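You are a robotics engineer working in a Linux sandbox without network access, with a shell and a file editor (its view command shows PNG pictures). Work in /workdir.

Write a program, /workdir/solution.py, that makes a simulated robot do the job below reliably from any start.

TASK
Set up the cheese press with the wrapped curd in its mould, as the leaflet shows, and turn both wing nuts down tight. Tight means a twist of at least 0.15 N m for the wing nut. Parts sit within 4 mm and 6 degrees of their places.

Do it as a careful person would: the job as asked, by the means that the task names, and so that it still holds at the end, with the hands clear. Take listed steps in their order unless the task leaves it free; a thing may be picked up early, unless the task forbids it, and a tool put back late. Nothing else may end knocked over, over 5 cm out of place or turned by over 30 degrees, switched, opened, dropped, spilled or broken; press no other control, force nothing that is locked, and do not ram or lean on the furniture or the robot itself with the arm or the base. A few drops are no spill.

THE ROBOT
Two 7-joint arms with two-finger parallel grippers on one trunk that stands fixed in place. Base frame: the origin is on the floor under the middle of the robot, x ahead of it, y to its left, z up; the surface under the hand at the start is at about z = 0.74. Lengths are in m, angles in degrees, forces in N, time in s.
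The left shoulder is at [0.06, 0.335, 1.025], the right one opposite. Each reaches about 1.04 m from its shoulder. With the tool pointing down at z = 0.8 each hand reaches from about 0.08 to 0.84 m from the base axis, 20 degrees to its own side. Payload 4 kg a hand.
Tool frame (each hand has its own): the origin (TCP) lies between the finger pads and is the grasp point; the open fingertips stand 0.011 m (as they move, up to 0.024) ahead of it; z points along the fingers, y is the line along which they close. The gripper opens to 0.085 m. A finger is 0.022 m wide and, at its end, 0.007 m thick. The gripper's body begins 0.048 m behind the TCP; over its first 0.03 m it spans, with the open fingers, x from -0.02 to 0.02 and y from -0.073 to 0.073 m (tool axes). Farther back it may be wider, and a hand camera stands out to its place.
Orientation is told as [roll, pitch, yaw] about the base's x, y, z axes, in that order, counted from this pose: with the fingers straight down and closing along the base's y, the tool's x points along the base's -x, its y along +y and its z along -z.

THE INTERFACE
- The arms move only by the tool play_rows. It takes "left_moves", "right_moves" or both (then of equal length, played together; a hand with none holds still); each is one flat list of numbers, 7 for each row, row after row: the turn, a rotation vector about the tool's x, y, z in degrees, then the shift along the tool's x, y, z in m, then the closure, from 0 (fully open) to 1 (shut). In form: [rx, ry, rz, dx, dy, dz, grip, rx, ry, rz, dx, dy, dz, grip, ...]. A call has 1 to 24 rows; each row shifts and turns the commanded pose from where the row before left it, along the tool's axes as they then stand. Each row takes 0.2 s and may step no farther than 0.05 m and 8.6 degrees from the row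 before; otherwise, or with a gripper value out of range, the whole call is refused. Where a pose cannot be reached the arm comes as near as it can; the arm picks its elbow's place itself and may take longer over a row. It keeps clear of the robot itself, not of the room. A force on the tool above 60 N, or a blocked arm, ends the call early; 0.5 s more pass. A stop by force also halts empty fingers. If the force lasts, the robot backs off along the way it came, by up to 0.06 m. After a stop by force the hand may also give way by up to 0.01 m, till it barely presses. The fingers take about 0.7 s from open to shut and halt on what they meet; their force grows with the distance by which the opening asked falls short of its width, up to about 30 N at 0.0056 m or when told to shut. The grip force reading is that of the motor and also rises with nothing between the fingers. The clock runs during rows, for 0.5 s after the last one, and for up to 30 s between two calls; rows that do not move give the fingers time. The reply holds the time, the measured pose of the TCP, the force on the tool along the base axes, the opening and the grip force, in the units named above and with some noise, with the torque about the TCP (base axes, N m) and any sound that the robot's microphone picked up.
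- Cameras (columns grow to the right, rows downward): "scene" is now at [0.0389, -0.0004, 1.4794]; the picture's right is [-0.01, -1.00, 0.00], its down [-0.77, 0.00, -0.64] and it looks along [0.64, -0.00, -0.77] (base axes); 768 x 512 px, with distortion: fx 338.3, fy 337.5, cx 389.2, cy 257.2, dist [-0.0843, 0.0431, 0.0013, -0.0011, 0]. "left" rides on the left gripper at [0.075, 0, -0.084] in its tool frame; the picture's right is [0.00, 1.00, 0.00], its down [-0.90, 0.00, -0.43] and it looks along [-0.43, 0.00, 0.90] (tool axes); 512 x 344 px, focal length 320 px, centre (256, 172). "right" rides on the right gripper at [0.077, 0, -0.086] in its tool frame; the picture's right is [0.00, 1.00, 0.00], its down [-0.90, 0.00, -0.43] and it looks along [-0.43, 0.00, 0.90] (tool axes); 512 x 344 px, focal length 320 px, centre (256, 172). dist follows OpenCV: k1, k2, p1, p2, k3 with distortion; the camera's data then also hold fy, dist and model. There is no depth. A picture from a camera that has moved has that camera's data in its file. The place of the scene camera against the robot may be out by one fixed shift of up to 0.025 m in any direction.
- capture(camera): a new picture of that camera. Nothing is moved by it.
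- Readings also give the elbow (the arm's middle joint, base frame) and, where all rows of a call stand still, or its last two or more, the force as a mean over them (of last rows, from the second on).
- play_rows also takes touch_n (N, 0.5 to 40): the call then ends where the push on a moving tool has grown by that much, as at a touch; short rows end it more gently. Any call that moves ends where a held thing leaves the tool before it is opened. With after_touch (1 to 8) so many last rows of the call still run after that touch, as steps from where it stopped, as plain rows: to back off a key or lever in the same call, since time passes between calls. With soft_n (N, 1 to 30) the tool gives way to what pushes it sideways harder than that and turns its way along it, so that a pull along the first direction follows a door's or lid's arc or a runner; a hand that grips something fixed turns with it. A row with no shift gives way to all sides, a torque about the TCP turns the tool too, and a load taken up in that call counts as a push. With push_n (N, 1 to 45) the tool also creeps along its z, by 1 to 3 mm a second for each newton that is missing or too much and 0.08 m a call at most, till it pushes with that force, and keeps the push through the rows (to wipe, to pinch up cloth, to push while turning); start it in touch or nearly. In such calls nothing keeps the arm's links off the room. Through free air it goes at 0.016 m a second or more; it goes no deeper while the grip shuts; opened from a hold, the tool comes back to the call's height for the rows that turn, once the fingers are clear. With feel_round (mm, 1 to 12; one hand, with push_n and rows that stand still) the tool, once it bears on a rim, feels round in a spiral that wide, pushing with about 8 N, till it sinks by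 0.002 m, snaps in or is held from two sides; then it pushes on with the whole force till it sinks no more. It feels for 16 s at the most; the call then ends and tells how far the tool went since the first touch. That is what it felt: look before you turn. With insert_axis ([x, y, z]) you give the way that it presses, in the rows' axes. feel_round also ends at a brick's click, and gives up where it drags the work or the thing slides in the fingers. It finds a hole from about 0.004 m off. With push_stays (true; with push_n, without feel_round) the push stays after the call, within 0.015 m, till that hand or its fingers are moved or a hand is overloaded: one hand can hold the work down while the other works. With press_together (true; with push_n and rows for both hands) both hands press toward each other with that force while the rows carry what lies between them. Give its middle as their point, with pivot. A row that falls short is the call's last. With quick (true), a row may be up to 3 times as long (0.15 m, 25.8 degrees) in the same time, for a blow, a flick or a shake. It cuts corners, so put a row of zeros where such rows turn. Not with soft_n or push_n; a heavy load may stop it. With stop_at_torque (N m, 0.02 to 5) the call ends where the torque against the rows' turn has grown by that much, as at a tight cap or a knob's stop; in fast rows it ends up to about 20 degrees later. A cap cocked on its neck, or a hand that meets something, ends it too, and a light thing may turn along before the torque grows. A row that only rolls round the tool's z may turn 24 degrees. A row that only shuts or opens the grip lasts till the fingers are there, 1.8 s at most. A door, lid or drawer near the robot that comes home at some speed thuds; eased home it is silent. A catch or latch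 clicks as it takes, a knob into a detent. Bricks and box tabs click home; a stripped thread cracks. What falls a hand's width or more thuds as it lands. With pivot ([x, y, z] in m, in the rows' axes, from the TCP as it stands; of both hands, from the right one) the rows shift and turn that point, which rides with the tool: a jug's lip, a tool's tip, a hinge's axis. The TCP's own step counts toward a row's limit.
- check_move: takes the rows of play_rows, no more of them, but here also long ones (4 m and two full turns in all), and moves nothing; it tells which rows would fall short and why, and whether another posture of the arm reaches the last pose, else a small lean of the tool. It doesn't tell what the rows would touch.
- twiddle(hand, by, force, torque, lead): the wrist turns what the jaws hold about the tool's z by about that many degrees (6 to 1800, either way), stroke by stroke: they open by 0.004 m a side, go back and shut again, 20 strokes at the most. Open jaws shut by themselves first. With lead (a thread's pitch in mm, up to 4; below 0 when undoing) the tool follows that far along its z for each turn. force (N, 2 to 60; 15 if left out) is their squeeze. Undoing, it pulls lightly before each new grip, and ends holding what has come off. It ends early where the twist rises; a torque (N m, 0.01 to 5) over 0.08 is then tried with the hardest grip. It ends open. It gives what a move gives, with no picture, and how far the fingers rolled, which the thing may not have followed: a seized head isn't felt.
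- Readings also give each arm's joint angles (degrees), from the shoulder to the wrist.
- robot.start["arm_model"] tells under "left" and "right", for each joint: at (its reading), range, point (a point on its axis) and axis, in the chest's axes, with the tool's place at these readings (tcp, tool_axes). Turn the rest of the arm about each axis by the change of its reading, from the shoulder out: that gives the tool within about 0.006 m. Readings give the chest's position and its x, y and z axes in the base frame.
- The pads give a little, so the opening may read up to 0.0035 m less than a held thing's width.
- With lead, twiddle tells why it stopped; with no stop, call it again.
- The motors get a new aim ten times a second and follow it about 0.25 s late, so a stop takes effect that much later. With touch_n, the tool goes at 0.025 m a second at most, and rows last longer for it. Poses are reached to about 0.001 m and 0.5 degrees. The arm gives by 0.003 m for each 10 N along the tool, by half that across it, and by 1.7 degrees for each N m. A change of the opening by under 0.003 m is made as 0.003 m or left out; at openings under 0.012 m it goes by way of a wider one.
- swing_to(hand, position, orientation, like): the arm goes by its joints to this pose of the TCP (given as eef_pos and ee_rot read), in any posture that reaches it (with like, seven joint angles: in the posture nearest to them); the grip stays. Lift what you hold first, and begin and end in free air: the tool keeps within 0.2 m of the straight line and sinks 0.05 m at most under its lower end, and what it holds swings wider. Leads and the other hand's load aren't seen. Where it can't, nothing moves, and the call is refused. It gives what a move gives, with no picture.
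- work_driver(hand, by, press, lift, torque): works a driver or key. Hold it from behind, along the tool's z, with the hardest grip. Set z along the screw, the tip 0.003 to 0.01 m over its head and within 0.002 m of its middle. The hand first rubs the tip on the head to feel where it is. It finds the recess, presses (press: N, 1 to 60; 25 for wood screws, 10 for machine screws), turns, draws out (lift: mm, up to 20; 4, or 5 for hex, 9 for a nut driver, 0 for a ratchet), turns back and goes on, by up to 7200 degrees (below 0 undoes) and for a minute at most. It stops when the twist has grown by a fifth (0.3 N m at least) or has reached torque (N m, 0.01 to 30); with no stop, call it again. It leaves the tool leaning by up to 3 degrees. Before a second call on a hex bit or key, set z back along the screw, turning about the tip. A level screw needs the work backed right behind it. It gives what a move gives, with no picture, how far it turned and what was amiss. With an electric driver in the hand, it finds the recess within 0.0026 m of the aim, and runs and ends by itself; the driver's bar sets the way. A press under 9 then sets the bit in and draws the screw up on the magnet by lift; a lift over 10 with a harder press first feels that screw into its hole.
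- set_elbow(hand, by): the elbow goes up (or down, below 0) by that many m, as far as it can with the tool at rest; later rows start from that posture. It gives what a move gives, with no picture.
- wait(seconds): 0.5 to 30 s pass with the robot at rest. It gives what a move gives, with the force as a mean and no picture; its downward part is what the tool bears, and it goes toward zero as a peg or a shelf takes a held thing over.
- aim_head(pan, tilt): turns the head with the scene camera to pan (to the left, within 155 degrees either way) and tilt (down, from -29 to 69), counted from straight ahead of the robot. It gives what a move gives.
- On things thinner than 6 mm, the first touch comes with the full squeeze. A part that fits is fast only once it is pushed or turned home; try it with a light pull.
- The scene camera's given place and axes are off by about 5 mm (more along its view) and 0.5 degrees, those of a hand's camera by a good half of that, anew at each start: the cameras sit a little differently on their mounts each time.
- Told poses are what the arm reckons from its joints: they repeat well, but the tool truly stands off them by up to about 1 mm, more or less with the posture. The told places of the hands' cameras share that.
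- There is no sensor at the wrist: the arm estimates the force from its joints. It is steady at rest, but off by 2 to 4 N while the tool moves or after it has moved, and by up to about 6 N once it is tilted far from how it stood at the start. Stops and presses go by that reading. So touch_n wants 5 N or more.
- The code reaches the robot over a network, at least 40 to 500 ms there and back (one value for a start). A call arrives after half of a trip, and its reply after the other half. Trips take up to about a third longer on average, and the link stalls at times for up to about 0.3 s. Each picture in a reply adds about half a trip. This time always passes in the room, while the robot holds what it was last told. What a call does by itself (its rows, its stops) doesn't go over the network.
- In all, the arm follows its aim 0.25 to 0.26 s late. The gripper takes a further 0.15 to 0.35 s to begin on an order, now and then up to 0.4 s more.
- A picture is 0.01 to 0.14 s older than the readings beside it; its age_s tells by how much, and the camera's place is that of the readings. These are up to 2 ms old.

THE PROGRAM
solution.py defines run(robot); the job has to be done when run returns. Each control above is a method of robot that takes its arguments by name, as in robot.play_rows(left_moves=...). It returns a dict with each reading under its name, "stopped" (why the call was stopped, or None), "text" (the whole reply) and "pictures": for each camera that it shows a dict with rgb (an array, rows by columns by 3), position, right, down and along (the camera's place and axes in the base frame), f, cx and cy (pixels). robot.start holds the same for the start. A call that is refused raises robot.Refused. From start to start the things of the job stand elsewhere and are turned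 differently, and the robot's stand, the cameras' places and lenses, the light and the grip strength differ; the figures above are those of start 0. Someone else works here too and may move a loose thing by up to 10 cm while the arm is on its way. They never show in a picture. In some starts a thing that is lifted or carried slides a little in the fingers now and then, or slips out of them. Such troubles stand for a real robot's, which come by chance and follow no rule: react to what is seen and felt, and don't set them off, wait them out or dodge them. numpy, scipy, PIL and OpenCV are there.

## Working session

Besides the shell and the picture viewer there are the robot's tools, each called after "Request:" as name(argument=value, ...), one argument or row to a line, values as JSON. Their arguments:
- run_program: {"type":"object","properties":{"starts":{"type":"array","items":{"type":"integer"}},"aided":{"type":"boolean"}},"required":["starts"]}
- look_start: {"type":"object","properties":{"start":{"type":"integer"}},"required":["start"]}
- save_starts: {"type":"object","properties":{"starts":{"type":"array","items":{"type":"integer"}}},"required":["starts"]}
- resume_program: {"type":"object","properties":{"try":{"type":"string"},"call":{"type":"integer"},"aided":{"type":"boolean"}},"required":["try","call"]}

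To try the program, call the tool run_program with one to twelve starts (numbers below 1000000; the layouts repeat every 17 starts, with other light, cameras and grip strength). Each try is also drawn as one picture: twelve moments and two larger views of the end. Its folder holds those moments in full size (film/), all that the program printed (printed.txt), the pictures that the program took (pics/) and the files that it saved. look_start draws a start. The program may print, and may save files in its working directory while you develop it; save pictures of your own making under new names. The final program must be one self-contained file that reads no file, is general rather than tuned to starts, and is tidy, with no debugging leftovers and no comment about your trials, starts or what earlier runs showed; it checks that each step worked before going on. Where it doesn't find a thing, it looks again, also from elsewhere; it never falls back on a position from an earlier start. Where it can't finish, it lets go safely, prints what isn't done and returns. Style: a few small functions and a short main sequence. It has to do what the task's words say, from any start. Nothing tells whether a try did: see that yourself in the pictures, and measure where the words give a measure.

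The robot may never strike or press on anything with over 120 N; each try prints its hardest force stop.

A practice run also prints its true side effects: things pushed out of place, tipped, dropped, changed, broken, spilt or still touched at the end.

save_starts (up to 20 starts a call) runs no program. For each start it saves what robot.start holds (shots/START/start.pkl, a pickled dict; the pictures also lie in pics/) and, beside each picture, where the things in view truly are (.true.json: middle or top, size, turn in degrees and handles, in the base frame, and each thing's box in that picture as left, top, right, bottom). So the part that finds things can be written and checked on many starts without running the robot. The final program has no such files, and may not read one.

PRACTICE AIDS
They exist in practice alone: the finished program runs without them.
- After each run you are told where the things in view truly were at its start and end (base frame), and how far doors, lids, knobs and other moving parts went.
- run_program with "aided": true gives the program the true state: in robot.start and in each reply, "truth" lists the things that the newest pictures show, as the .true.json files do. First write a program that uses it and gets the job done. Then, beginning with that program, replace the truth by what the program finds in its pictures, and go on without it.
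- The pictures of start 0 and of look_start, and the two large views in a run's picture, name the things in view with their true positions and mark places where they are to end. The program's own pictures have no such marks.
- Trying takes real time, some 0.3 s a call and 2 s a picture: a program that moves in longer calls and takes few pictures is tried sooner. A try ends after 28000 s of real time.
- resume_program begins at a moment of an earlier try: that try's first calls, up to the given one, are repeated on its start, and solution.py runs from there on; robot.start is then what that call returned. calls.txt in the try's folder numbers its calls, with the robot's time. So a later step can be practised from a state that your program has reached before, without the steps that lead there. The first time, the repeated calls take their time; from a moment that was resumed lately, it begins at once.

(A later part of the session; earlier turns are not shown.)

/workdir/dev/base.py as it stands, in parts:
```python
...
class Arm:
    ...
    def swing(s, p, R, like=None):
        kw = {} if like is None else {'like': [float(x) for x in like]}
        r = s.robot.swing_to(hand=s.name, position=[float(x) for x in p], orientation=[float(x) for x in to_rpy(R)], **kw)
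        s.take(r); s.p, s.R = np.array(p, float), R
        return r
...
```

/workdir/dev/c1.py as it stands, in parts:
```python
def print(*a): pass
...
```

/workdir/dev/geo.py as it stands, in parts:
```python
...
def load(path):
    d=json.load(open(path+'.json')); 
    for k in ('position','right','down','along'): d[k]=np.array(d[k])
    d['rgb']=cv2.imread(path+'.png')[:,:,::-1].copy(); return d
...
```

View /workdir/pics/m.png

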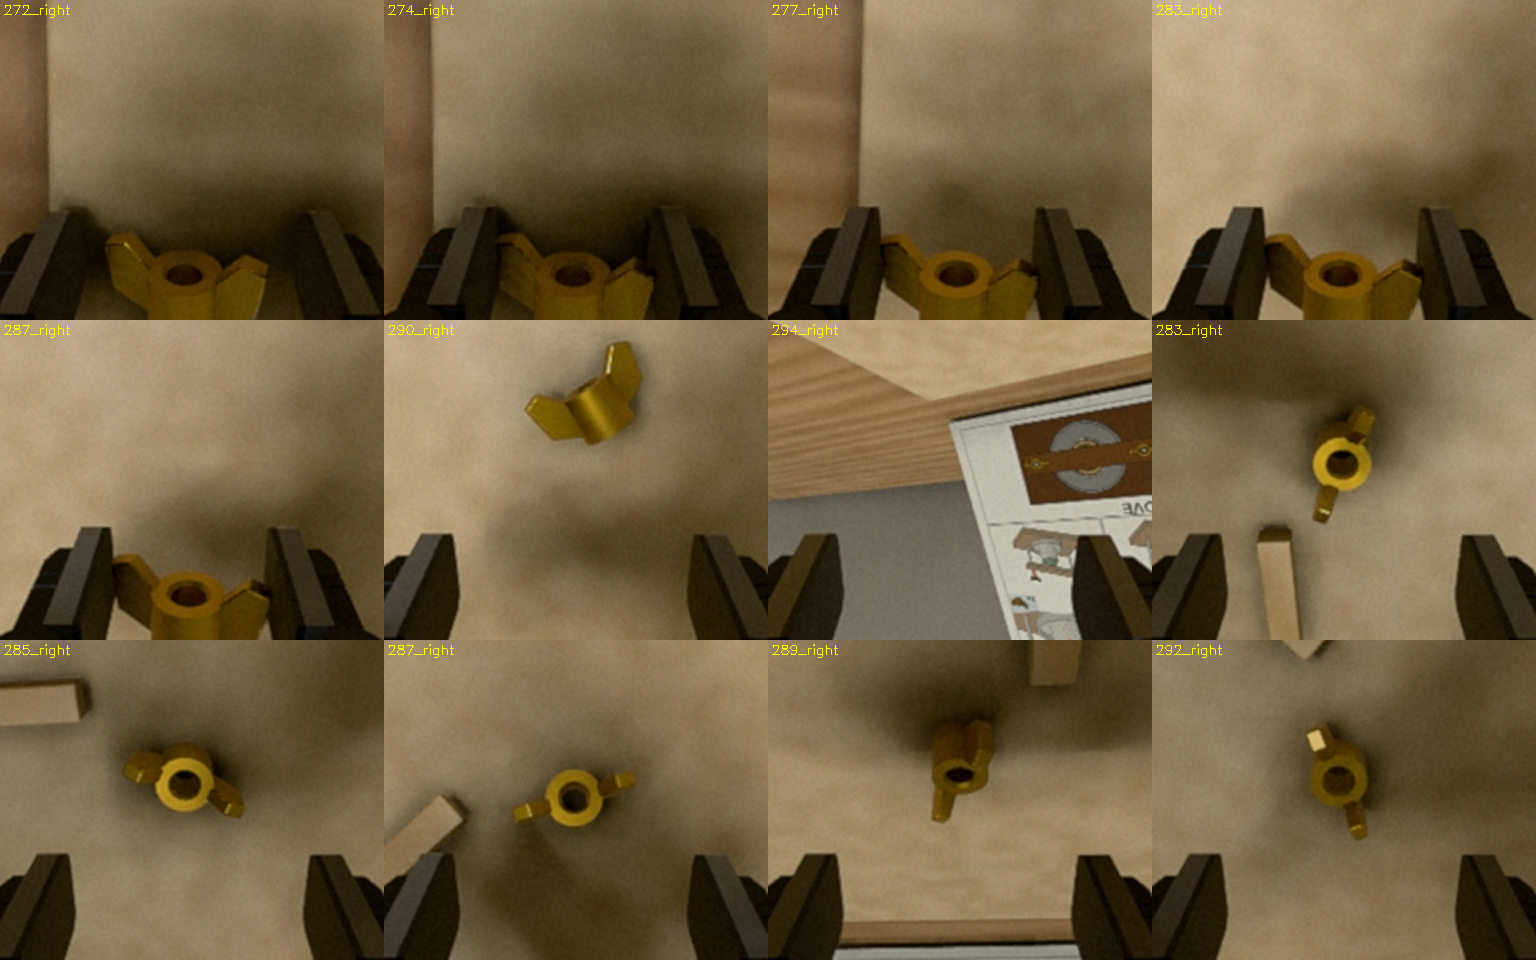

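```bash
mkdir -p /workdir/src; cd /workdir/src; cat > a_geometry.py <<'EOF'
"""Sets up the cheese press and turns both wing nuts down tight.

The parts are modelled as solids whose edges are fitted to the hand cameras' pictures. The press base is
first set down near the robot, where both hands can work from straight above; the parts then go on in the
leaflet's order. Lengths are in metres, angles in degrees.
"""
import itertools

import cv2
import numpy as np
from scipy.spatial.transform import Rotation

MM = 0.001
X, Y, Z = np.eye(3)
DOWN = np.diag([-1.0, 1.0, -1.0])


class Trouble(Exception):
    """A step did not work."""


# ---------------------------------------------------------------- poses (4 x 4 matrices)

def length(v):
    return np.linalg.norm(v, axis=-1)


def unit(v):
    return v / (length(v)[..., None] + 1e-12)


def pose(position=(0, 0, 0), axes=np.eye(3)):
    T = np.eye(4)
    T[:3, :3], T[:3, 3] = axes, position
    return T


def turn(vector):
    return pose(axes=Rotation.from_rotvec(np.asarray(vector, float), degrees=True).as_matrix())


def turn_of(T):
    return Rotation.from_matrix(T[:3, :3]).as_rotvec(degrees=True)


def inverse(T):
    return np.linalg.inv(T)


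def apply(T, points):
    return np.asarray(points) @ T[:3, :3].T + T[:3, 3]


def moved(T, shift=(0, 0, 0), spin=(0, 0, 0)):
    """T shifted, and turned about its own origin, along the base's axes."""
    return pose(T[:3, 3] + shift, turn(spin)[:3, :3] @ T[:3, :3])


def swing_between(a, b):
    """The smallest rotation vector that takes direction a to direction b."""
    axis = np.cross(a, b)
    return unit(axis + 1e-9 * X) * np.degrees(np.arctan2(length(axis), a @ b))


def tilt(T):
    return length(swing_between(T[:3, 2], Z))


def heading(v):
    return np.degrees(np.arctan2(v[1], v[0]))


def wrap(angle, period=360):
    return (angle + period / 2) % period - period / 2


def hand_down(position, yaw, pitch=0):
    """A tool pose that points down; its camera is on the robot's side at yaw 0 and leads the pitch."""
    return pose(position) @ turn(yaw * Z) @ pose(axes=DOWN) @ turn(pitch * Y)


# ---------------------------------------------------------------- solids

def line(a, b, step):
    """Points along a line, each with its direction."""
    n = int(length(b - a) / step) + 1
    return np.hstack([a + np.outer((np.arange(n) + 0.5) / n, b - a), np.tile(unit(b - a), (n, 1))])


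class Tube:
    """An upright tube, sized in millimetres; without height it is a mere ring."""

    def __init__(self, inner, outer, low, high, x=0, y=0):
        self.inner, self.outer, self.low, self.high = MM * np.array([inner, outer, low, high], float)
        self.axis = MM * np.array([x, y, 0.0])

    def edges(self, step, eye):
        found = []
        for radius, z in itertools.product({self.inner, self.outer} - {0}, {self.low, self.high}):
            a = np.linspace(0, 2 * np.pi, int(2 * np.pi * radius / step) + 4, endpoint=False)
            out = np.stack([np.cos(a), np.sin(a), 0 * a], 1)
            found.append(np.hstack([self.axis + radius * out + z * Z, np.cross(Z, out)]))
        sight = (eye - self.axis)[:2]
        if self.high > self.low and length(sight) > self.outer:
            for side in (-1, 1):
                a = np.arctan2(sight[1], sight[0]) + side * np.arccos(self.outer / length(sight))
                foot = self.axis + self.outer * np.array([np.cos(a), np.sin(a), 0])
                found.append(line(foot + self.low * Z, foot + self.high * Z, step))
        return np.vstack(found)

    def distance(self, points):
        r, z = length((points - self.axis)[:, :2]), points[:, 2]
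        across = np.maximum(r - self.outer, self.inner - r if self.inner else -1)
        along = np.maximum(z - self.high, self.low - z)
        return np.minimum(np.maximum(across, along), 0) + np.hypot(np.maximum(across, 0), np.maximum(along, 0))

    def hides(self, points, eye, skin):
        p, d = points - self.axis, eye - points + 1e-9
        a, b = (d[:, :2] ** 2).sum(1), (p * d)[:, :2].sum(1)
        root = np.sqrt(np.maximum(b * b - a * ((p[:, :2] ** 2).sum(1) - (self.outer - skin) ** 2), 0))
        faces = np.sort((np.array([[self.low + skin], [self.high - skin]]) - p[:, 2]) / d[:, 2], 0)
        enter = np.maximum(np.maximum((-b - root) / a, faces[0]), 0)
        leave = np.minimum(np.minimum((-b + root) / a, faces[1]), 1)
        widest = np.maximum(*(length((p + t[:, None] * d)[:, :2]) for t in (enter, leave)))
        return (enter < leave) & (widest > self.inner + skin) & (self.high > self.low)


class Prism:
    """A convex outline drawn out along a vector, sized in millimetres."""

    def __init__(self, outline, depth):
        near, depth = MM * np.array(outline, float), MM * np.array(depth, float)
        after = np.roll(near, 1, 0)
        self.lines = [*zip(near, after), *zip(near + depth, after + depth), *zip(near, near + depth)]
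        normals = unit(np.vstack([np.cross(after - near, depth), depth, depth]))
        anchors = np.vstack([near, near[0], near[0] + depth])
        self.normals = normals * np.sign(((anchors - near.mean(0) - depth / 2) * normals).sum(1))[:, None]
        self.offsets = (self.normals * anchors).sum(1)

    def edges(self, step, eye):
        return np.vstack([line(a, b, step) for a, b in self.lines])

    def distance(self, points):
        return (points @ self.normals.T - self.offsets).max(1)

    def hides(self, points, eye, skin):
        rate = (eye - points) @ self.normals.T + 1e-12
        t = (self.offsets - skin - points @ self.normals.T) / rate
        return np.where(rate < 0, t, 0).max(1).clip(0) < np.where(rate > 0, t, 1).min(1).clip(max=1)


def box(x0, x1, y0, y1, z0, z1):
    return Prism([(x0, y0, z0), (x1, y0, z0), (x1, y1, z0), (x0, y1, z0)], (0, 0, z1 - z0))


class Body:
    """Solids at a pose."""

    def __init__(self, solids, step=2, T=np.eye(4)):
        self.solids, self.step, self.T = solids, step * MM, T
        self.wire = np.vstack([s.edges(2 * self.step, eye)[:, :3] for s in solids for eye in (X, Y)])
        self.middle = (self.wire.min(0) + self.wire.max(0)) / 2
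        self.radius = length(self.wire - self.middle).max()

    @property
    def centre(self):
        return apply(self.T, self.middle)

    def points(self):
        return apply(self.T, self.wire)

    def distance(self, points):
        local = apply(inverse(self.T), points)
        return np.min([s.distance(local) for s in self.solids], 0)

    def gap(self, other):
        apart = length(self.centre - other.centre) - self.radius - other.radius
        if apart > 0.03:
            return apart
        return min(self.distance(other.points()).min(), other.distance(self.points()).min())

    def edges(self, eye):
        """Points and directions of all edges and of the outlines that an eye sees of the round sides."""
        found = np.vstack([s.edges(self.step, apply(inverse(self.T), eye)) for s in self.solids])
        return apply(self.T, found[:, :3]), found[:, 3:] @ self.T[:3, :3].T

    def hides(self, points, eye, skin):
        hidden = np.zeros(len(points), bool)
        near = length(np.cross(unit(points - eye), self.centre - eye)) < self.radius + 0.003
        if near.any():
            back = inverse(self.T)
            local, eye = apply(back, points[near]), apply(back, eye)
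            hidden[near] = np.any([s.hides(local, eye, skin) for s in self.solids], 0)
        return hidden


def fingertip(opening):
    """How far the fingertips stand ahead of the TCP."""
    return np.sqrt(0.0575 ** 2 - (opening / 2 - 0.0055) ** 2) - 0.033


def fingers(opening):
    half, tip = opening / 2 / MM, fingertip(opening) / MM
    solids = []
    for s in (-1, 1):
        pad = [(half, tip), (half + 7, tip), (half + 7.5, tip - 38), (half, tip - 38)]
        link = [(half + 7, tip - 20), (half + 31, tip - 49), (70, -70), (70, -95), (6, -95), (half, tip - 38)]
        solids.append(Prism([(-11, s * y, z) for y, z in pad], (22, 0, 0)))
        solids.append(Prism([(-19, s * y, z) for y, z in cv2.convexHull(np.float32(link))[:, 0]], (38, 0, 0)))
    return solids


def gripper(opening, T=np.eye(4)):
    """The fingers with the palm, the wrist and the camera."""
    rest = [Tube(0, 40, -140, -63), Tube(0, 50, -340, -140), box(30, 100, -28, 28, -130, -70),
            box(30, 85, -50, 50, -200, -135)]
    return Body(fingers(opening) + rest, 3, T)


EOF
cat > b_parts.py <<'EOF'
# ---------------------------------------------------------------- the parts, each with its origin under its foot

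ROD_X, ROD_TOP = 78 * MM, 164 * MM
SIDES = (-1, 1)
WING = [(8, 2), (18.5, 7), (20, 20.5), (15, 23), (8, 15)]
SOLIDS = {
    'board': [box(-310, 310, -130, 130, 0, 9)],
    'base': [box(-105, 105, -65, 65, 0, 26), *(Tube(0, 4, 26, 164, s * 78) for s in SIDES),
             *(Tube(0, 2.5, 26, 34, s * 40, t * 40) for s in SIDES for t in SIDES)],
    'dish': [Tube(0, 54, 0, 4), Tube(51, 54, 0, 18), Tube(0, 25, 4, 10)],
    'mould': [Tube(26, 29.5, 0, 66)],
    'curd': [Tube(0, 24, 0, 40)],
    'follower': [Tube(0, 25, 0, 14), Tube(0, 8, 14, 40)],
    'block': [Tube(9, 20, 0, 34)],
    'bar': [box(-98, 98, -16, 16, 0, 18), *(Tube(0, 5.5, 18, 18, s * 78) for s in SIDES)],
    'nut': [Tube(5, 9, 0, 15.5), *(Prism([(s * x, -2.2, z) for x, z in WING], (0, 4.4, 0)) for s in SIDES)],
}


EOF
cat > c_vision.py <<'EOF'
# ---------------------------------------------------------------- seeing

class View:
    """A hand camera's picture, ready for fitting."""

    def __init__(self, picture, arm):
        self.arm, self.f, self.middle = arm, picture['f'], np.array([picture['cx'], picture['cy']]) - 0.5
        self.told = pose(picture['position'], np.transpose([picture[k] for k in ('right', 'down', 'along')]))
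        self.fingers = Body(fingers(arm.width), 10, arm.T)
        red, green, blue = cv2.split(np.log(cv2.GaussianBlur(np.float32(picture['rgb']), (0, 0), 0.8) + 6))
        self.colour = cv2.merge([(red + green) / 2, red - green, green - blue])
        self.slopes = [cv2.Sobel(self.colour * np.float32([1, 2, 1.5]), -1, *d, scale=1 / 8)
                       for d in ((1, 0), (0, 1))]
        self.faint = 0.01 + np.median(np.hypot(*map(length, self.slopes)))

    @property
    def T(self):
        return self.told @ self.arm.lens

    def project(self, points):
        local = apply(inverse(self.T), points)
        return self.middle + self.f * local[..., :2] / np.maximum(local[..., 2:], 0.01)

    def shows(self, points, bodies=()):
        """Which of the points lie in the picture with nothing in front of them."""
        eye = self.T[:3, 3]
        seen = (np.abs(self.project(points) - self.middle) < self.middle - 3).all(1)
        seen[seen] = ~self.fingers.hides(points[seen], eye, -0.8 * MM)
        for body in bodies:
            seen[seen] = ~body.hides(points[seen], eye, 0.15 * MM)
        return seen

    def read(self, image, pixels):
        return cv2.remap(image, np.float32(pixels), None, cv2.INTER_LINEAR, borderMode=cv2.BORDER_REPLICATE)

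    def edge_marks(self, body, others, offsets):
        """Looks across each visible edge point of the body for edges in the picture.

        Returns the points, how each moves its edge in the picture, and the edges found at the offsets."""
        points, directions = body.edges(self.T[:3, 3])
        seen = self.shows(points, [body, *others])
        points, directions = points[seen], directions[seen]
        pixels = self.project(points)
        along = self.project(points + 1e-4 * directions) - pixels
        across = unit(along)[:, ::-1] * (1, -1)
        rates = np.stack([((self.project(points + 1e-4 * e) - pixels) * across).sum(1) for e in (X, Y, Z)], 1) / 1e-4
        keep = length(along) > 0.35e-4 * length(rates)
        points, pixels, across, rates = points[keep], pixels[keep], across[keep], rates[keep]
        if not keep.any():
            return points, rates, np.zeros((0, len(offsets)), np.float32)
        dx, dy = (self.read(s, pixels[:, None] + offsets[:, None] * across[:, None]) for s in self.slopes)
        nx, ny = np.float32(across.T[:, :, None, None])
        rise, slant = length(dx * nx + dy * ny), length(dx * ny - dy * nx)
        peak = np.pad((rise[:, 1:-1] > rise[:, :-2]) & (rise[:, 1:-1] >= rise[:, 2:]), ((0, 0), (1, 1)))
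        strength = np.maximum(rise - 1.5 * slant, 0) ** 2
        return points, rates, peak * strength / (strength + self.faint ** 2)


def freedom(shift, spin, axes=np.eye(3)):
    """The motions a fit may make: columns of one standard deviation, from millimetres and degrees."""
    spread = np.r_[MM * np.broadcast_to(shift, 3), np.broadcast_to(spin, 3)]
    return (np.kron(np.eye(2), axes) * spread)[:, spread > 0]


def twist_rates(points, rates, origin):
    return np.hstack([rates, np.radians(np.cross(points - origin, rates))])


def best_motion(rates, marks, offsets, start, scale, blur, search):
    """The motion that lays the model's edges on the marks: a random search, then weighted least squares."""
    motion = np.zeros(rates.shape[1])
    if search:
        table = cv2.GaussianBlur(marks, (0, 1), 2 * blur) * 5 * blur
        table = np.minimum(table, 1)
        random, rows = np.random.default_rng(0), np.arange(len(rates))[::1 + len(rates) // 400]
        for spread in scale * np.array([1, 0.4, 0.15]):
            trials = motion + spread * random.normal(size=(1200, len(motion))) * (np.arange(1200) > 0)[:, None]
            cells = np.rint(2 * (trials @ rates[rows].T - offsets[0])).astype(int).clip(0, len(offsets) - 1)
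            motion = trials[np.argmax(table[rows, cells].mean(1) - 0.004 * ((trials + start) ** 2).sum(1))]
    for width in blur * np.linspace(1.2, 0.8, 8):
        pull = marks * np.exp(-0.5 * ((offsets - (rates @ motion)[:, None]) / width) ** 2)
        weight = 0.2 / blur ** 2 * pull.sum(1) / (pull.sum(1) + 0.3)
        wanted = pull @ offsets / (pull.sum(1) + 1e-9)
        motion = np.linalg.solve(rates.T * weight @ rates + np.eye(len(motion)), rates.T @ (weight * wanted) - start)
    return motion


def fit(body, views, motions, others=(), lenses=()):
    """Moves the body (and the cameras of the arms in lenses) until its edges match the views."""
    lens_motions = freedom(3, 0.4)
    total = np.zeros(motions.shape[1] + 6 * len(lenses))
    for scale in (1, 0.4, 0.15, 0.05):
        size = max(view.f / length(view.T[:3, 3] - body.centre) for view in views)
        reach = scale * size * (np.abs(motions[:3]).max() + np.radians(np.abs(motions[3:]).max()) * body.radius)
        offsets = np.arange(-int(4 * reach + 8), int(4 * reach + 8) + 1, dtype=np.float32) / 2
        rates, marks = [], []
        for view in views:
            points, rate, mark = view.edge_marks(body, others, offsets)
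            columns = [twist_rates(points, rate, body.centre) @ motions]
            lens = -twist_rates(points, rate, view.T[:3, 3]) @ np.kron(np.eye(2), view.T[:3, :3]) @ lens_motions
            rates.append(np.hstack(columns + [lens * (arm is view.arm) for arm in lenses]))
            marks.append(mark)
        rates, marks = np.vstack(rates), np.vstack(marks)
        if len(marks) < 20:
            return 0.0
        motion = best_motion(rates, marks, offsets, total, scale, max(0.9, reach / 8), scale > 0.1)
        total += motion
        twist, centre = motions @ motion[:motions.shape[1]], body.centre
        body.T = pose(centre + twist[:3]) @ turn(twist[3:]) @ pose(-centre) @ body.T
        for arm, change in zip(lenses, motion[motions.shape[1]:].reshape(-1, 6) @ lens_motions.T):
            arm.lens = arm.lens @ pose(change[:3]) @ turn(change[3:])
    return match(body, views, others)


def match(body, views, others=()):
    """The share of the body's visible edges that the views bear out."""
    offsets = np.arange(-4, 5, dtype=np.float32) / 2
    marks = np.vstack([view.edge_marks(body, others, offsets)[2] for view in views])
    return float((marks * np.exp(-0.5 * (offsets / 1.2) ** 2)).max(1).sum() / (len(marks) + 10))


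EOF
cd ../dev; cat > lib.py <<'EOF'
import json, pickle, sys, time, glob, os, types
SRC = ''.join(open(f).read() for f in sorted(glob.glob('/workdir/src/[a-f]_*.py')))
exec(compile(SRC, 'src', 'exec'))
np.set_printoptions(precision=4, suppress=True, linewidth=200)
def fake(name='right'): return types.SimpleNamespace(name=name, lens=np.eye(4), T=np.eye(4), width=0.085)
def cam_in_tool(x=0.077, z=-0.086):
    s = np.radians(25.5); return pose([x, 0, z], np.transpose([[0, 1, 0], [-np.cos(s), 0, -np.sin(s)], [-np.sin(s), 0, np.cos(s)]]))
def mkview(pic, arm, T=None, w=0.085):
    told = pose(pic['position'], np.transpose([pic[k] for k in ('right', 'down', 'along')]))
    arm.T = told @ inverse(cam_in_tool()) if T is None else T; arm.width = w
    v = View(pic, arm); v.rgb = pic['rgb']; return v
def loadview(path, arm, w=0.085):
    d = json.load(open(path + '.json')); d['rgb'] = cv2.imread(path + '.png')[:, :, ::-1].copy()
    v = mkview(d, arm, w=w); v.name = os.path.basename(path); return v
def overlay(v, bodies, others=(), crop=None, sc=3, size=None):
    im = cv2.resize(v.rgb[:, :, ::-1], None, fx=sc, fy=sc, interpolation=cv2.INTER_CUBIC)
    for b in bodies:
        offs = np.arange(-4, 5, dtype=np.float32) / 2
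        P, _, m = v.edge_marks(b, [o for o in [*others, *bodies] if o is not b], offs)
        s = (m * np.exp(-0.5 * (offs / 1.2) ** 2)).max(1) if len(m) else []
        for p, k in zip(v.project(P), s): cv2.circle(im, tuple(int(x) for x in np.rint(((p + 0.5) * sc - 0.5) * 4)), 4, (255, 255, 0) if k > 0.4 else (0, 0, 255), -1, cv2.LINE_AA, 2)
    if crop is not None:
        c = v.project(crop.centre); r = size or 1.15 * crop.radius * v.f / length(v.T[:3, 3] - crop.centre)
        M = np.float32([[1, 0, (r - c[0]) * sc], [0, 1, (r - c[1]) * sc]]); im = cv2.warpAffine(im, M, (int(2 * r * sc),) * 2)
    return im
def sheet(ims, cols, cell=None, out='/workdir/pics/m.png', labels=None):
    if cell: ims = [cv2.resize(i, (cell, int(cell * i.shape[0] / i.shape[1])), interpolation=cv2.INTER_AREA) for i in ims]
    for i, l in zip(ims, labels or []): cv2.putText(i, l, (3, 14), 0, 0.45, (255, 255, 255), 1)
    while len(ims) % cols: ims.append(np.zeros_like(ims[0]))
    cv2.imwrite(out, np.vstack([np.hstack(ims[i:i + cols]) for i in range(0, len(ims), cols)]))
def survey_data(i):
    D = pickle.load(open(f'/workdir/data/survey_{i}.pkl', 'rb')); arms = {n: fake(n) for n in ('left', 'right')}
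    views = [mkview(e['pic'], arms[e['arm']], pose(e['p'], e['R']), e['w']) for e in D['log']]
    T = []
    for e in D['log']:
        for t in e['truth']:
            if not any(t['name'] == u['name'] and length(np.subtract(t['centre'], u['centre'])) < 0.005 for u in T): T.append(t)
    for t in T: t['kind'] = t['name'].split()[-1]
    return arms, views, T, D['start']
EOF
cat > t1.py <<'EOF'
exec(open('/workdir/dev/lib.py').read())
arms = {n: fake(n) for n in ('left', 'right')}
fs = sorted(glob.glob('/workdir/runs/005_start0/pics/0[3-7]*t.png'))
views = [loadview(f[:-4], arms['left' if 'left' in f else 'right']) for f in fs]
base = Body(SOLIDS['base'], 3, pose([0.348, 0.002, 0.74]) @ turn([0, 0, -88]))
for k in range(2):
    t = time.time(); s = fit(base, views, freedom(3, [0.01, 0.01, 1]), lenses=list(arms.values())); print(s, time.time() - t)
    print(base.T[:3, 3], turn_of(base.T)); [print(a.name, a.lens[:3, 3] * 1000, turn_of(a.lens)) for a in arms.values()]
sheet([overlay(v, [base], sc=2) for v in views[0:9:3] + views[9::3]], 2, 800)
pickle.dump({n: a.lens for n, a in arms.items()}, open('/workdir/data/lens0.pkl', 'wb'))
EOF
python t1.py
```

```text
0.5798152089118958 0.7136750221252441
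[0.3477 0.0016 0.738 ] [ -0.0032   0.0014 -87.9495]
left [  1.5024  -2.2693 -12.6019] [ 0.0805 -0.1396 -0.1088]
right [-0.8295  3.3863  1.4127] [ 0.1535  0.3348 -0.1655]
0.5801562070846558 0.6969993114471436
[0.3477 0.0015 0.7379] [ -0.007    0.0028 -87.8666]
left [  1.6013  -2.2017 -12.9606] [ 0.1048 -0.1483 -0.1715]
right [-1.1815  3.4824  1.4306] [ 0.1775  0.3991 -0.2645]
```

View /workdir/pics/m.png

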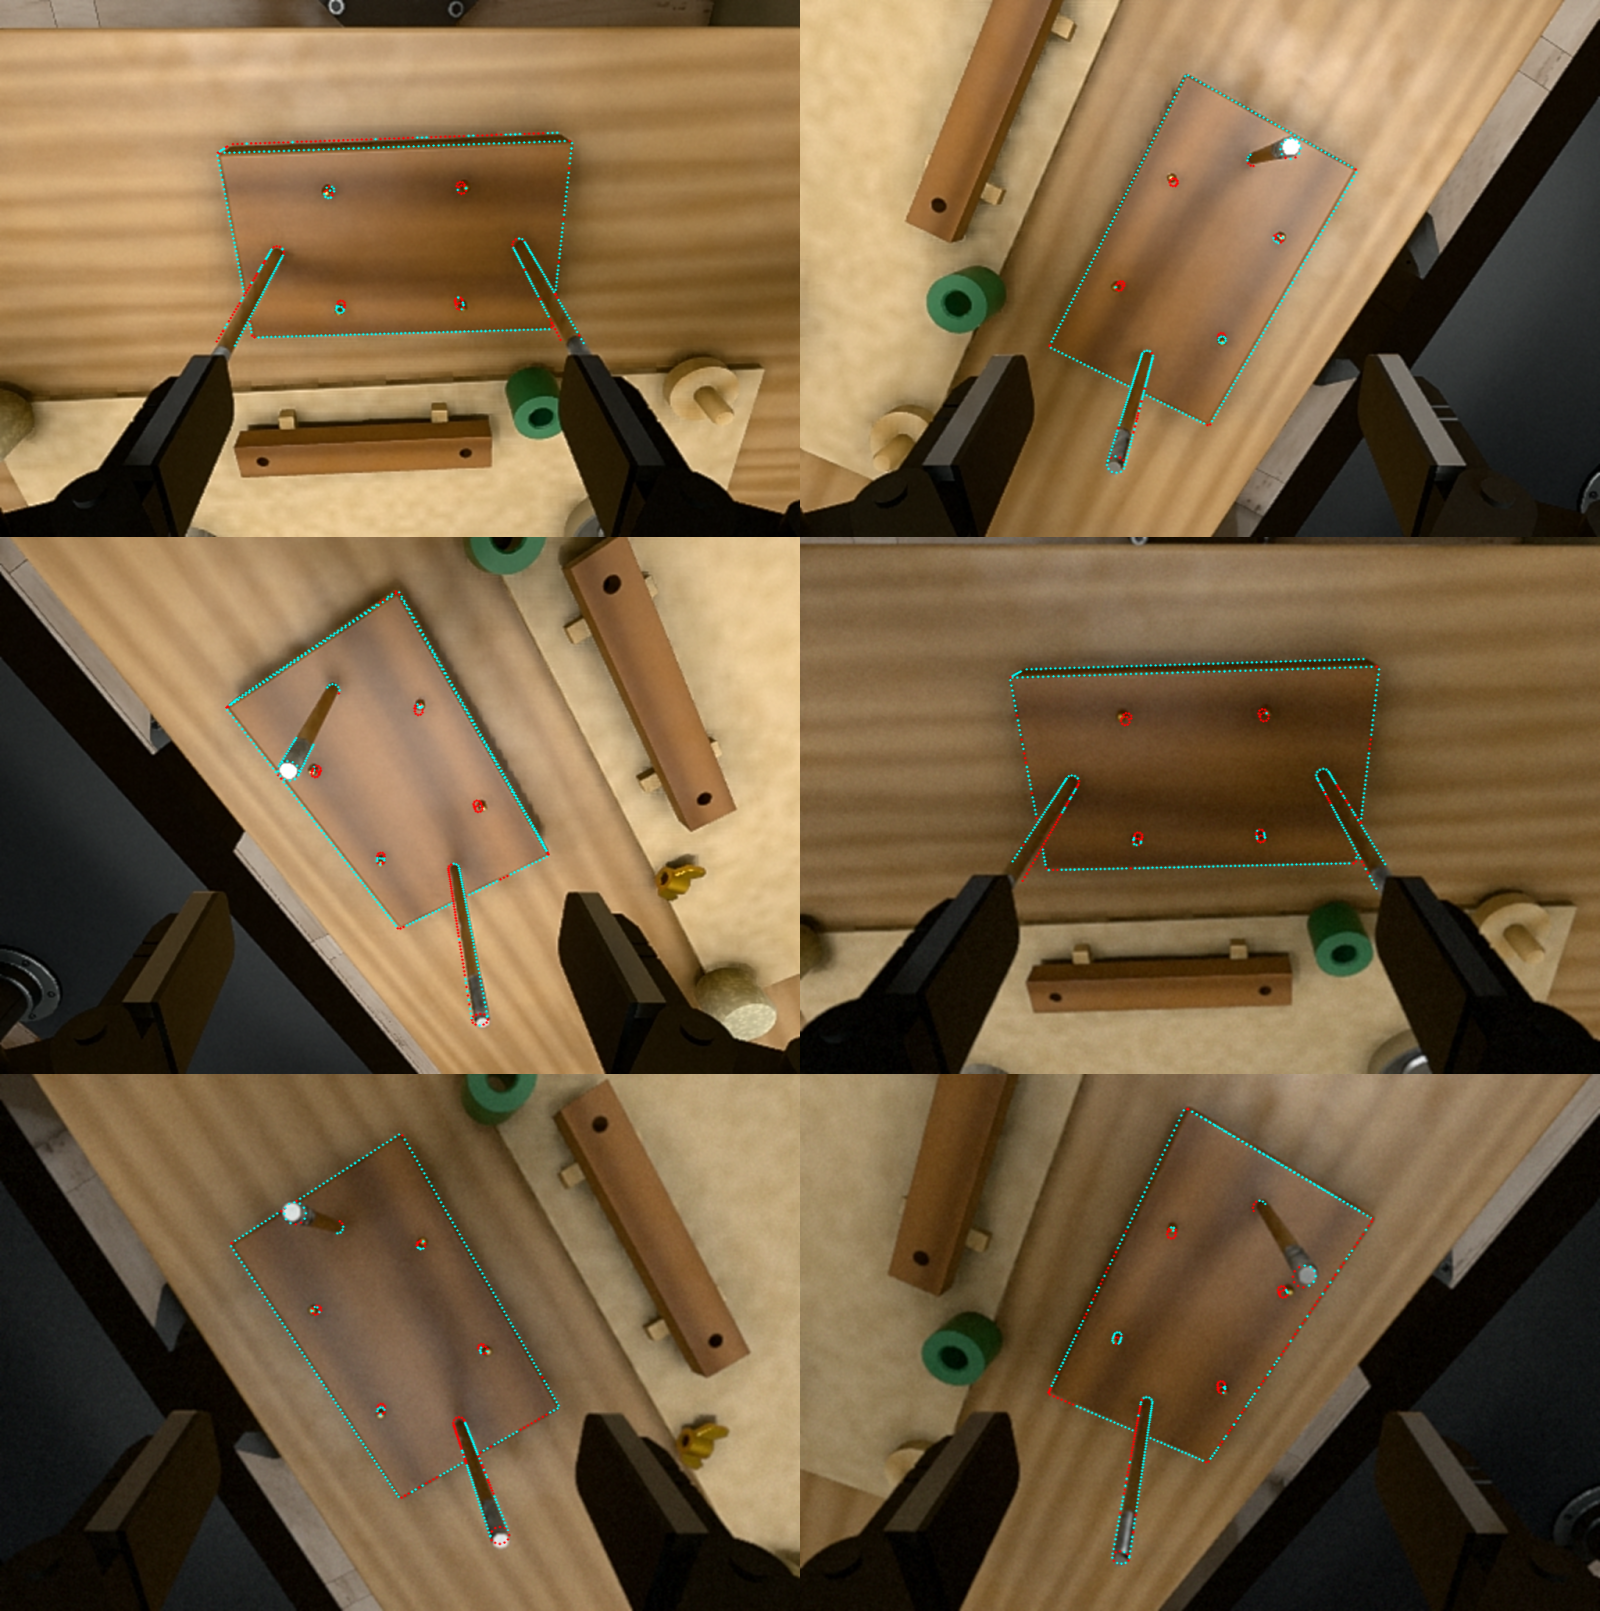

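```bash
cd /workdir/dev; cat ../runs/005_start0/pics/034_left.json; echo; cat ../runs/005_start0/pics/057_right.json; echo; python - <<'EOF'
exec(open('/workdir/dev/lib.py').read())
for i in (0,1,2,3):
    D = pickle.load(open(f'/workdir/data/survey_{i}.pkl', 'rb'))
    for e in (D['log'][0],D['log'][-1]): print(i,e['arm'],{k:v for k,v in e['pic'].items() if k not in('rgb','position','right','down','along')}, (inverse(pose(e['p'],e['R']))@np.r_[e['pic']['position'],1])[:3])
for n in ('left','right'):
    for fs_ in (0.97,0.98,0.99,1,1.01,1.02,1.03,1.04,1.05,1.06):
        arm=fake(n)
        views = [loadview(f[:-4], arm) for f in sorted(glob.glob(f'/workdir/runs/005_start0/pics/0[3-7]*{n}.png'))]
        for v in views: v.f*=fs_
        base = Body(SOLIDS['base'], 3, pose([0.348, 0.002, 0.74]) @ turn([0, 0, -88]))
        for k in range(2): s = fit(base, views, freedom([3,3,0], [0, 0, 1]), lenses=[arm])
        print(n,fs_,round(s,3),base.T[:3,3],arm.lens[:3, 3] * 1000, turn_of(arm.lens))
EOF
```

```text
{"position": [0.2284, 0.0022, 1.0513], "right": [-0.0004, 1.0, 0.0003], "down": [0.9027, 0.0002, 0.4302], "along": [0.4303, 0.0004, -0.9027], "f": 320.5, "cx": 256.0, "cy": 172.0, "age_s": 0.04}
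{"position": [0.2254, 0.0058, 1.053], "right": [0.0008, 0.9999, -0.0113], "down": [0.9019, 0.0042, 0.432], "along": [0.432, -0.0105, -0.9018], "f": 320.5, "cx": 256.0, "cy": 172.0, "age_s": 0.046}
0 right {'f': 320.5, 'cx': 256.0, 'cy': 172.0, 'age_s': 0.026} [ 0.0761  0.0008 -0.0861]
0 left {'f': 320.5, 'cx': 256.0, 'cy': 172.0, 'age_s': 0.022} [ 0.0745 -0.0001 -0.0834]
1 right {'f': 320.5, 'cx': 256.0, 'cy': 172.0, 'age_s': 0.035} [ 0.0751 -0.0001 -0.0866]
1 left {'f': 320.5, 'cx': 256.0, 'cy': 172.0, 'age_s': 0.032} [ 0.0759 -0.0001 -0.0864]
2 right {'f': 320.5, 'cx': 256.0, 'cy': 172.0, 'age_s': 0.049} [ 0.076   0.0013 -0.0864]
2 left {'f': 320.5, 'cx': 256.0, 'cy': 172.0, 'age_s': 0.038} [ 0.0768  0.0003 -0.0874]
3 right {'f': 320.5, 'cx': 256.0, 'cy': 172.0, 'age_s': 0.047} [ 0.0757 -0.001  -0.0869]
3 left {'f': 320.5, 'cx': 256.0, 'cy': 172.0, 'age_s': 0.037} [ 0.0761 -0.0004 -0.087 ]
left 0.97 0.635 [0.3484 0.002  0.74  ] [-0.2338 -2.1841 -4.2907] [-0.0325  0.1478 -0.3838]
left 0.98 0.639 [0.3485 0.0019 0.74  ] [ 0.6578 -2.0004 -7.364 ] [-0.0128 -0.0248 -0.2732]
left 0.99 0.639 [0.3485 0.002  0.74  ] [  0.8235  -1.7108 -10.4986] [ 0.0209 -0.0553 -0.2507]
left 1 0.641 [0.3485 0.002  0.74  ] [  0.8447  -1.4677 -13.6562] [ 0.0481 -0.0599 -0.2574]
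left 1.01 0.636 [0.3484 0.002  0.74  ] [  1.0802  -1.1581 -17.0236] [ 0.0855 -0.097  -0.2571]
left 1.02 0.408 [0.3504 0.0044 0.74  ] [  1.4364  -1.774  -10.9794] [ 0.0943 -0.1553 -0.511 ]
left 1.03 0.409 [0.3504 0.0044 0.74  ] [  2.2884  -1.6549 -14.2406] [ 0.119  -0.2795 -0.521 ]
left 1.04 0.312 [0.3479 0.0051 0.74  ] [-3.0758 -4.5281 -2.5412] [ 0.5589  0.7982 -0.0858]
left 1.05 0.312 [0.3479 0.0049 0.74  ] [-3.0799 -3.6985 -6.2261] [ 0.6775  0.7819 -0.0446]
left 1.06 0.289 [0.3494 0.0055 0.74  ] [ 0.6398  1.0554 -5.1333] [ 1.5347 -0.0198 -0.9012]
right 0.97 0.569 [0.3474 0.0007 0.74  ] [-1.1041  4.7669  9.9216] [ 0.2698  0.3666 -0.7012]
right 0.98 0.569 [0.3473 0.0006 0.74  ] [-0.5639  4.7241  7.0963] [ 0.2528  0.2453 -0.6017]
right 0.99 0.569 [0.3473 0.0006 0.74  ] [-0.0909  4.9229  4.1074] [ 0.2746  0.145  -0.4471]
right 1 0.564 [0.3473 0.0006 0.74  ] [0.1152 5.1762 1.0061] [ 0.2968  0.0979 -0.359 ]
right 1.01 0.562 [0.3472 0.0005 0.74  ] [ 0.378   5.3801 -2.1432] [ 0.3071  0.049  -0.2779]
right 1.02 0.557 [0.3472 0.0005 0.74  ] [ 0.3081  5.3763 -5.3115] [ 0.2819  0.049  -0.2251]
right 1.03 0.554 [0.3472 0.0005 0.74  ] [ 0.3753  5.6051 -8.5937] [ 0.3005  0.0316 -0.1556]
right 1.04 0.553 [0.3472 0.0005 0.74  ] [  0.264    5.5827 -11.8644] [ 0.2798  0.0448 -0.1273]
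right 1.05 0.55 [0.3472 0.0005 0.74  ] [  0.4712   5.4113 -15.0926] [ 0.235   0.0141 -0.1353]
right 1.06 0.547 [0.3474 0.0005 0.74  ] [  0.6318   5.2338 -18.2905] [ 0.1877  0.0008 -0.1583]
```

```bash
cd /workdir/dev; python - <<'EOF'
exec(open('/workdir/dev/lib.py').read())
L=pickle.load(open('/workdir/data/lens0.pkl','rb'))
ims=[]
for i,k in ((0,12),(3,8),(5,2),(9,9)):
    arms,views,T,_=survey_data(i); v=views[k]
    if i==0: v.arm.lens=L[v.arm.name]
    pads=Body(fingers(0.085)[::2],2,v.fingers.T); f=v.fingers; v.fingers=Body([box(0,1,0,1,0,1)])
    v.rgb=np.uint8(255*(v.rgb/255.)**0.5)
    im=overlay(v,[pads] if i==0 else [],sc=4)
    ims.append(np.hstack([im[780:,200:700],im[780:,1350:1850]]))
sheet(ims,2,800)
EOF
```

```text
(no output)
```

View /workdir/pics/m.png

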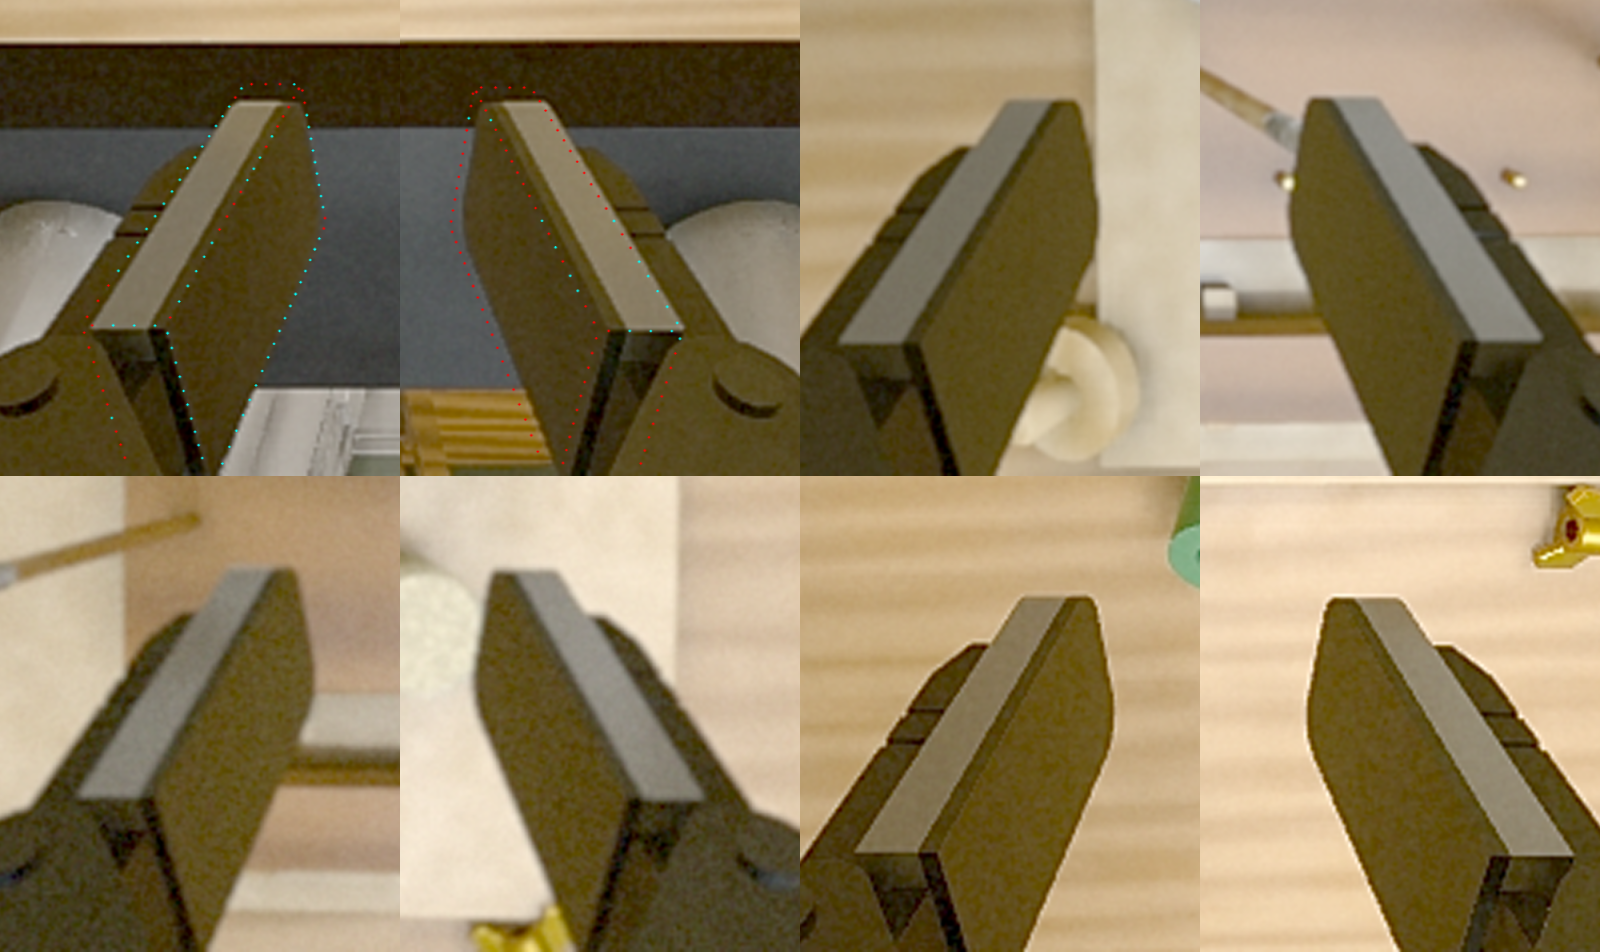

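```bash
cd /workdir/src; python - <<'EOF'
s=open('a_geometry.py').read()
a=s.index('def fingers(opening)'); b=s.index('def gripper(')
s=s[:a]+'''def pads(opening):
    half, tip = opening / 2 / MM, fingertip(opening) / MM
    outline = [(11, 37.5), (11, 3), (8, 0), (-8, 0), (-11, 3), (-11, 37.5)]
    return [Prism([(x, s * half, tip - z) for x, z in outline], (0, s * 7.5, 0)) for s in SIDES]


def links(opening):
    half, tip = opening / 2 / MM, fingertip(opening) / MM
    finger = [(half + 8, tip - 4), (half + 14, tip - 10), (half + 22, tip - 38), (half + 8, tip - 38)]
    knuckle = [(half + 9, tip - 40), (half + 27, tip - 40), (max(half + 31, 62), -60), (62, -95), (8, -95)]
    return [Prism([(-x, s * y, z) for y, z in outline], (2 * x, 0, 0))
            for s in SIDES for outline, x in ((finger, 7.5), (knuckle, 19))]


'''+s[b:]
s=s.replace('fingers(opening) + rest','pads(opening) + links(opening) + rest').replace("X, Y, Z = np.eye(3)\n","X, Y, Z = np.eye(3)\nSIDES = (-1, 1)\n")
open('a_geometry.py','w').write(s)
s=open('b_parts.py').read().replace("SIDES = (-1, 1)\n","");open('b_parts.py','w').write(s)
s=open('c_vision.py').read()
s=s.replace("self.fingers = Body(fingers(arm.width), 10, arm.T)","self.pads, self.links = Body(pads(arm.width), 2, arm.T), Body(links(arm.width), 10, arm.T)")
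s=s.replace('''        seen[seen] = ~self.fingers.hides(points[seen], eye, -0.8 * MM)
        for body in bodies:
            seen[seen] = ~body.hides(points[seen], eye, 0.15 * MM)
''','''        for body in {self.pads, self.links, *bodies}:
            seen[seen] = ~body.hides(points[seen], eye, (0.15 if body in bodies else -0.8) * MM)
''')
a=s.index('def fit(body'); b=s.index('def match(')
s=s[:a]+'''def fit(body, views, motions, others=(), arms=()):
    """Moves the body until its edges match the views. The cameras of the arms named are adjusted with it."""
    lens_motions = freedom([3, 3, 6], 0.4)
    total = np.zeros(motions.shape[1] + 6 * len(arms))
    targets = [(view, body) for view in views] + [(view, view.pads) for view in views if view.arm in arms]
    size = max(view.f / length(view.T[:3, 3] - body.centre) for view in views)
    reach = size * (np.abs(motions[:3]).max() + np.radians(np.abs(motions[3:]).max()) * body.radius)
    for scale in (1, 0.4, 0.15, 0.05):
        count = int(4 * reach * scale + 8)
        offsets = np.arange(-count, count + 1, dtype=np.float32) / 2
        rates, marks = [], []
        for view, target in targets:
            points, rate, mark = view.edge_marks(target, others, offsets)
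            own = twist_rates(points, rate, body.centre) @ motions * (target is body)
            lens = -twist_rates(points, rate, view.T[:3, 3]) @ np.kron(np.eye(2), view.T[:3, :3]) @ lens_motions
            rates.append(np.hstack([own] + [lens * (arm is view.arm) for arm in arms]))
            marks.append(mark)
        rates, marks = np.vstack(rates), np.vstack(marks)
        if len(marks) < 20:
            return 0.0
        motion = best_motion(rates, marks, offsets, total, scale, max(0.9, reach * scale / 8), scale > 0.1)
        total += motion
        twist, centre = motions @ motion[:motions.shape[1]], body.centre
        body.T = pose(centre + twist[:3]) @ turn(twist[3:]) @ pose(-centre) @ body.T
        for arm, change in zip(arms, motion[motions.shape[1]:].reshape(-1, 6) @ lens_motions.T):
            arm.lens = arm.lens @ pose(change[:3]) @ turn(change[3:])
    return match(body, views, others)


'''+s[b:]
open('c_vision.py','w').write(s)
EOF
cd ../dev; cat > t2.py <<'EOF'
exec(open('/workdir/dev/lib.py').read())
def padcal(arm, views):
    # fit pads as a body, then turn the found motion into a lens change
    v = views[0]; T0 = v.pads.T
    for k in range(2):
        marks = []
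        dummy = Body([box(0,1,0,1,0,1)], 2, v.pads.T @ pose([0,0,-0.3]) @ pose([0.076,0,0.1]))
        dummy.T = v.pads.T @ pose([0,0,0.0]); dummy.edges = lambda eye: (np.zeros((1,3)), np.array([X]))
        fit(dummy, views, freedom([6 if k == 0 else 1, 0, 0], 0), arms=[arm])
    return np.mean([match(v.pads, [v]) for v in views])
if __name__ == '__main__':
  R = []
  for i in range(17):
    arms, views, T, _ = survey_data(i)
    for a in arms.values():
        s = padcal(a, [v for v in views if v.arm is a][:3]); R.append(np.r_[a.lens[:3, 3] * 1000, turn_of(a.lens), s])
        print(i, a.name, np.round(R[-1], 2))
  print(np.mean(R, 0), np.std(R, 0))
EOF
python t2.py
```

```text
0 left [-0.38 -0.85 -9.72  0.65  0.45 -0.14  0.53]
0 right [-0.51  4.41  5.53  0.19  0.15 -0.22  0.49]
1 left [-3.25  0.06  1.59  0.27 -0.59 -0.28  0.44]
1 right [-2.22 -0.47  1.89 -0.01 -0.19 -0.03  0.48]
2 left [-2.77 -0.11 -2.21  0.41  0.07 -0.03  0.49]
2 right [-0.78 -1.   -6.18  0.28 -0.29 -0.06  0.58]
3 left [ 1.17  0.88  1.59  0.36 -0.42  0.    0.49]
3 right [-1.56 -4.76  5.69  0.53  0.64 -0.06  0.44]
4 left [ 1.08 -1.32  5.58 -0.28 -0.32  0.23  0.47]
4 right [-1.96  3.98 -5.16  0.53 -0.25  0.24  0.49]
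5 left [-2.78  1.27 -5.02 -0.15  1.16 -0.37  0.56]
5 right [ 0.61 -0.74 -3.7   0.26 -0.01 -0.21  0.52]
6 left [-0.18 -0.35 -3.39  0.36 -0.32 -0.03  0.5 ]
6 right [ 0.07  0.93 -3.96  0.15  0.03 -0.05  0.51]
7 left [ 1.24  3.05  2.07  0.23  0.41 -0.41  0.54]
7 right [-0.96  1.17  2.24  0.29  0.47 -0.22  0.5 ]
8 left [-2.76  3.62 -2.23 -0.02  0.81 -0.36  0.51]
8 right [-2.07 -1.67  2.9   0.27 -0.52  0.18  0.43]
9 left [-1.5  -2.93  0.42  0.22 -0.14 -0.31  0.51]
9 right [ 0.87 -0.31  4.46 -0.17  0.2   0.09  0.51]
10 left [-2.09 -0.37 -0.55  0.06  0.12 -0.09  0.52]
10 right [0.13 1.8  2.74 0.26 0.19 0.06 0.46]
11 left [ 1.77  0.65  1.35  0.13 -0.19 -0.24  0.47]
11 right [ 3.75  0.    3.    0.43 -0.66 -0.02  0.44]
12 left [-1.    0.74  2.19  0.51 -0.03 -0.16  0.48]
12 right [-1.04  0.75  1.41  0.33  0.26 -0.24  0.46]
13 left [ 0.21  1.41 -2.99  0.58 -0.31  0.08  0.55]
13 right [ 1.27 -0.53 -0.32  0.41 -0.88  0.54  0.44]
14 left [-3.5   2.58  4.33 -0.13  0.06 -0.13  0.43]
14 right [-2.31 -4.11 -4.03  0.18  0.04  0.31  0.48]
15 left [-2.44  1.6  -4.06  0.18  0.63 -0.61  0.52]
15 right [ 2.42  0.02  1.63 -0.08 -0.01  0.35  0.38]
16 left [-0.55 -0.79  0.98  0.48  0.09 -0.01  0.47]
16 right [ 0.81 -0.51  1.2   0.78 -0.44  0.22  0.46]
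[-0.6243  0.2374 -0.0218  0.2496  0.0066 -0.0587  0.4861] [1.7231 1.978  3.7053 0.2448 0.4309 0.2372 0.0406]
```

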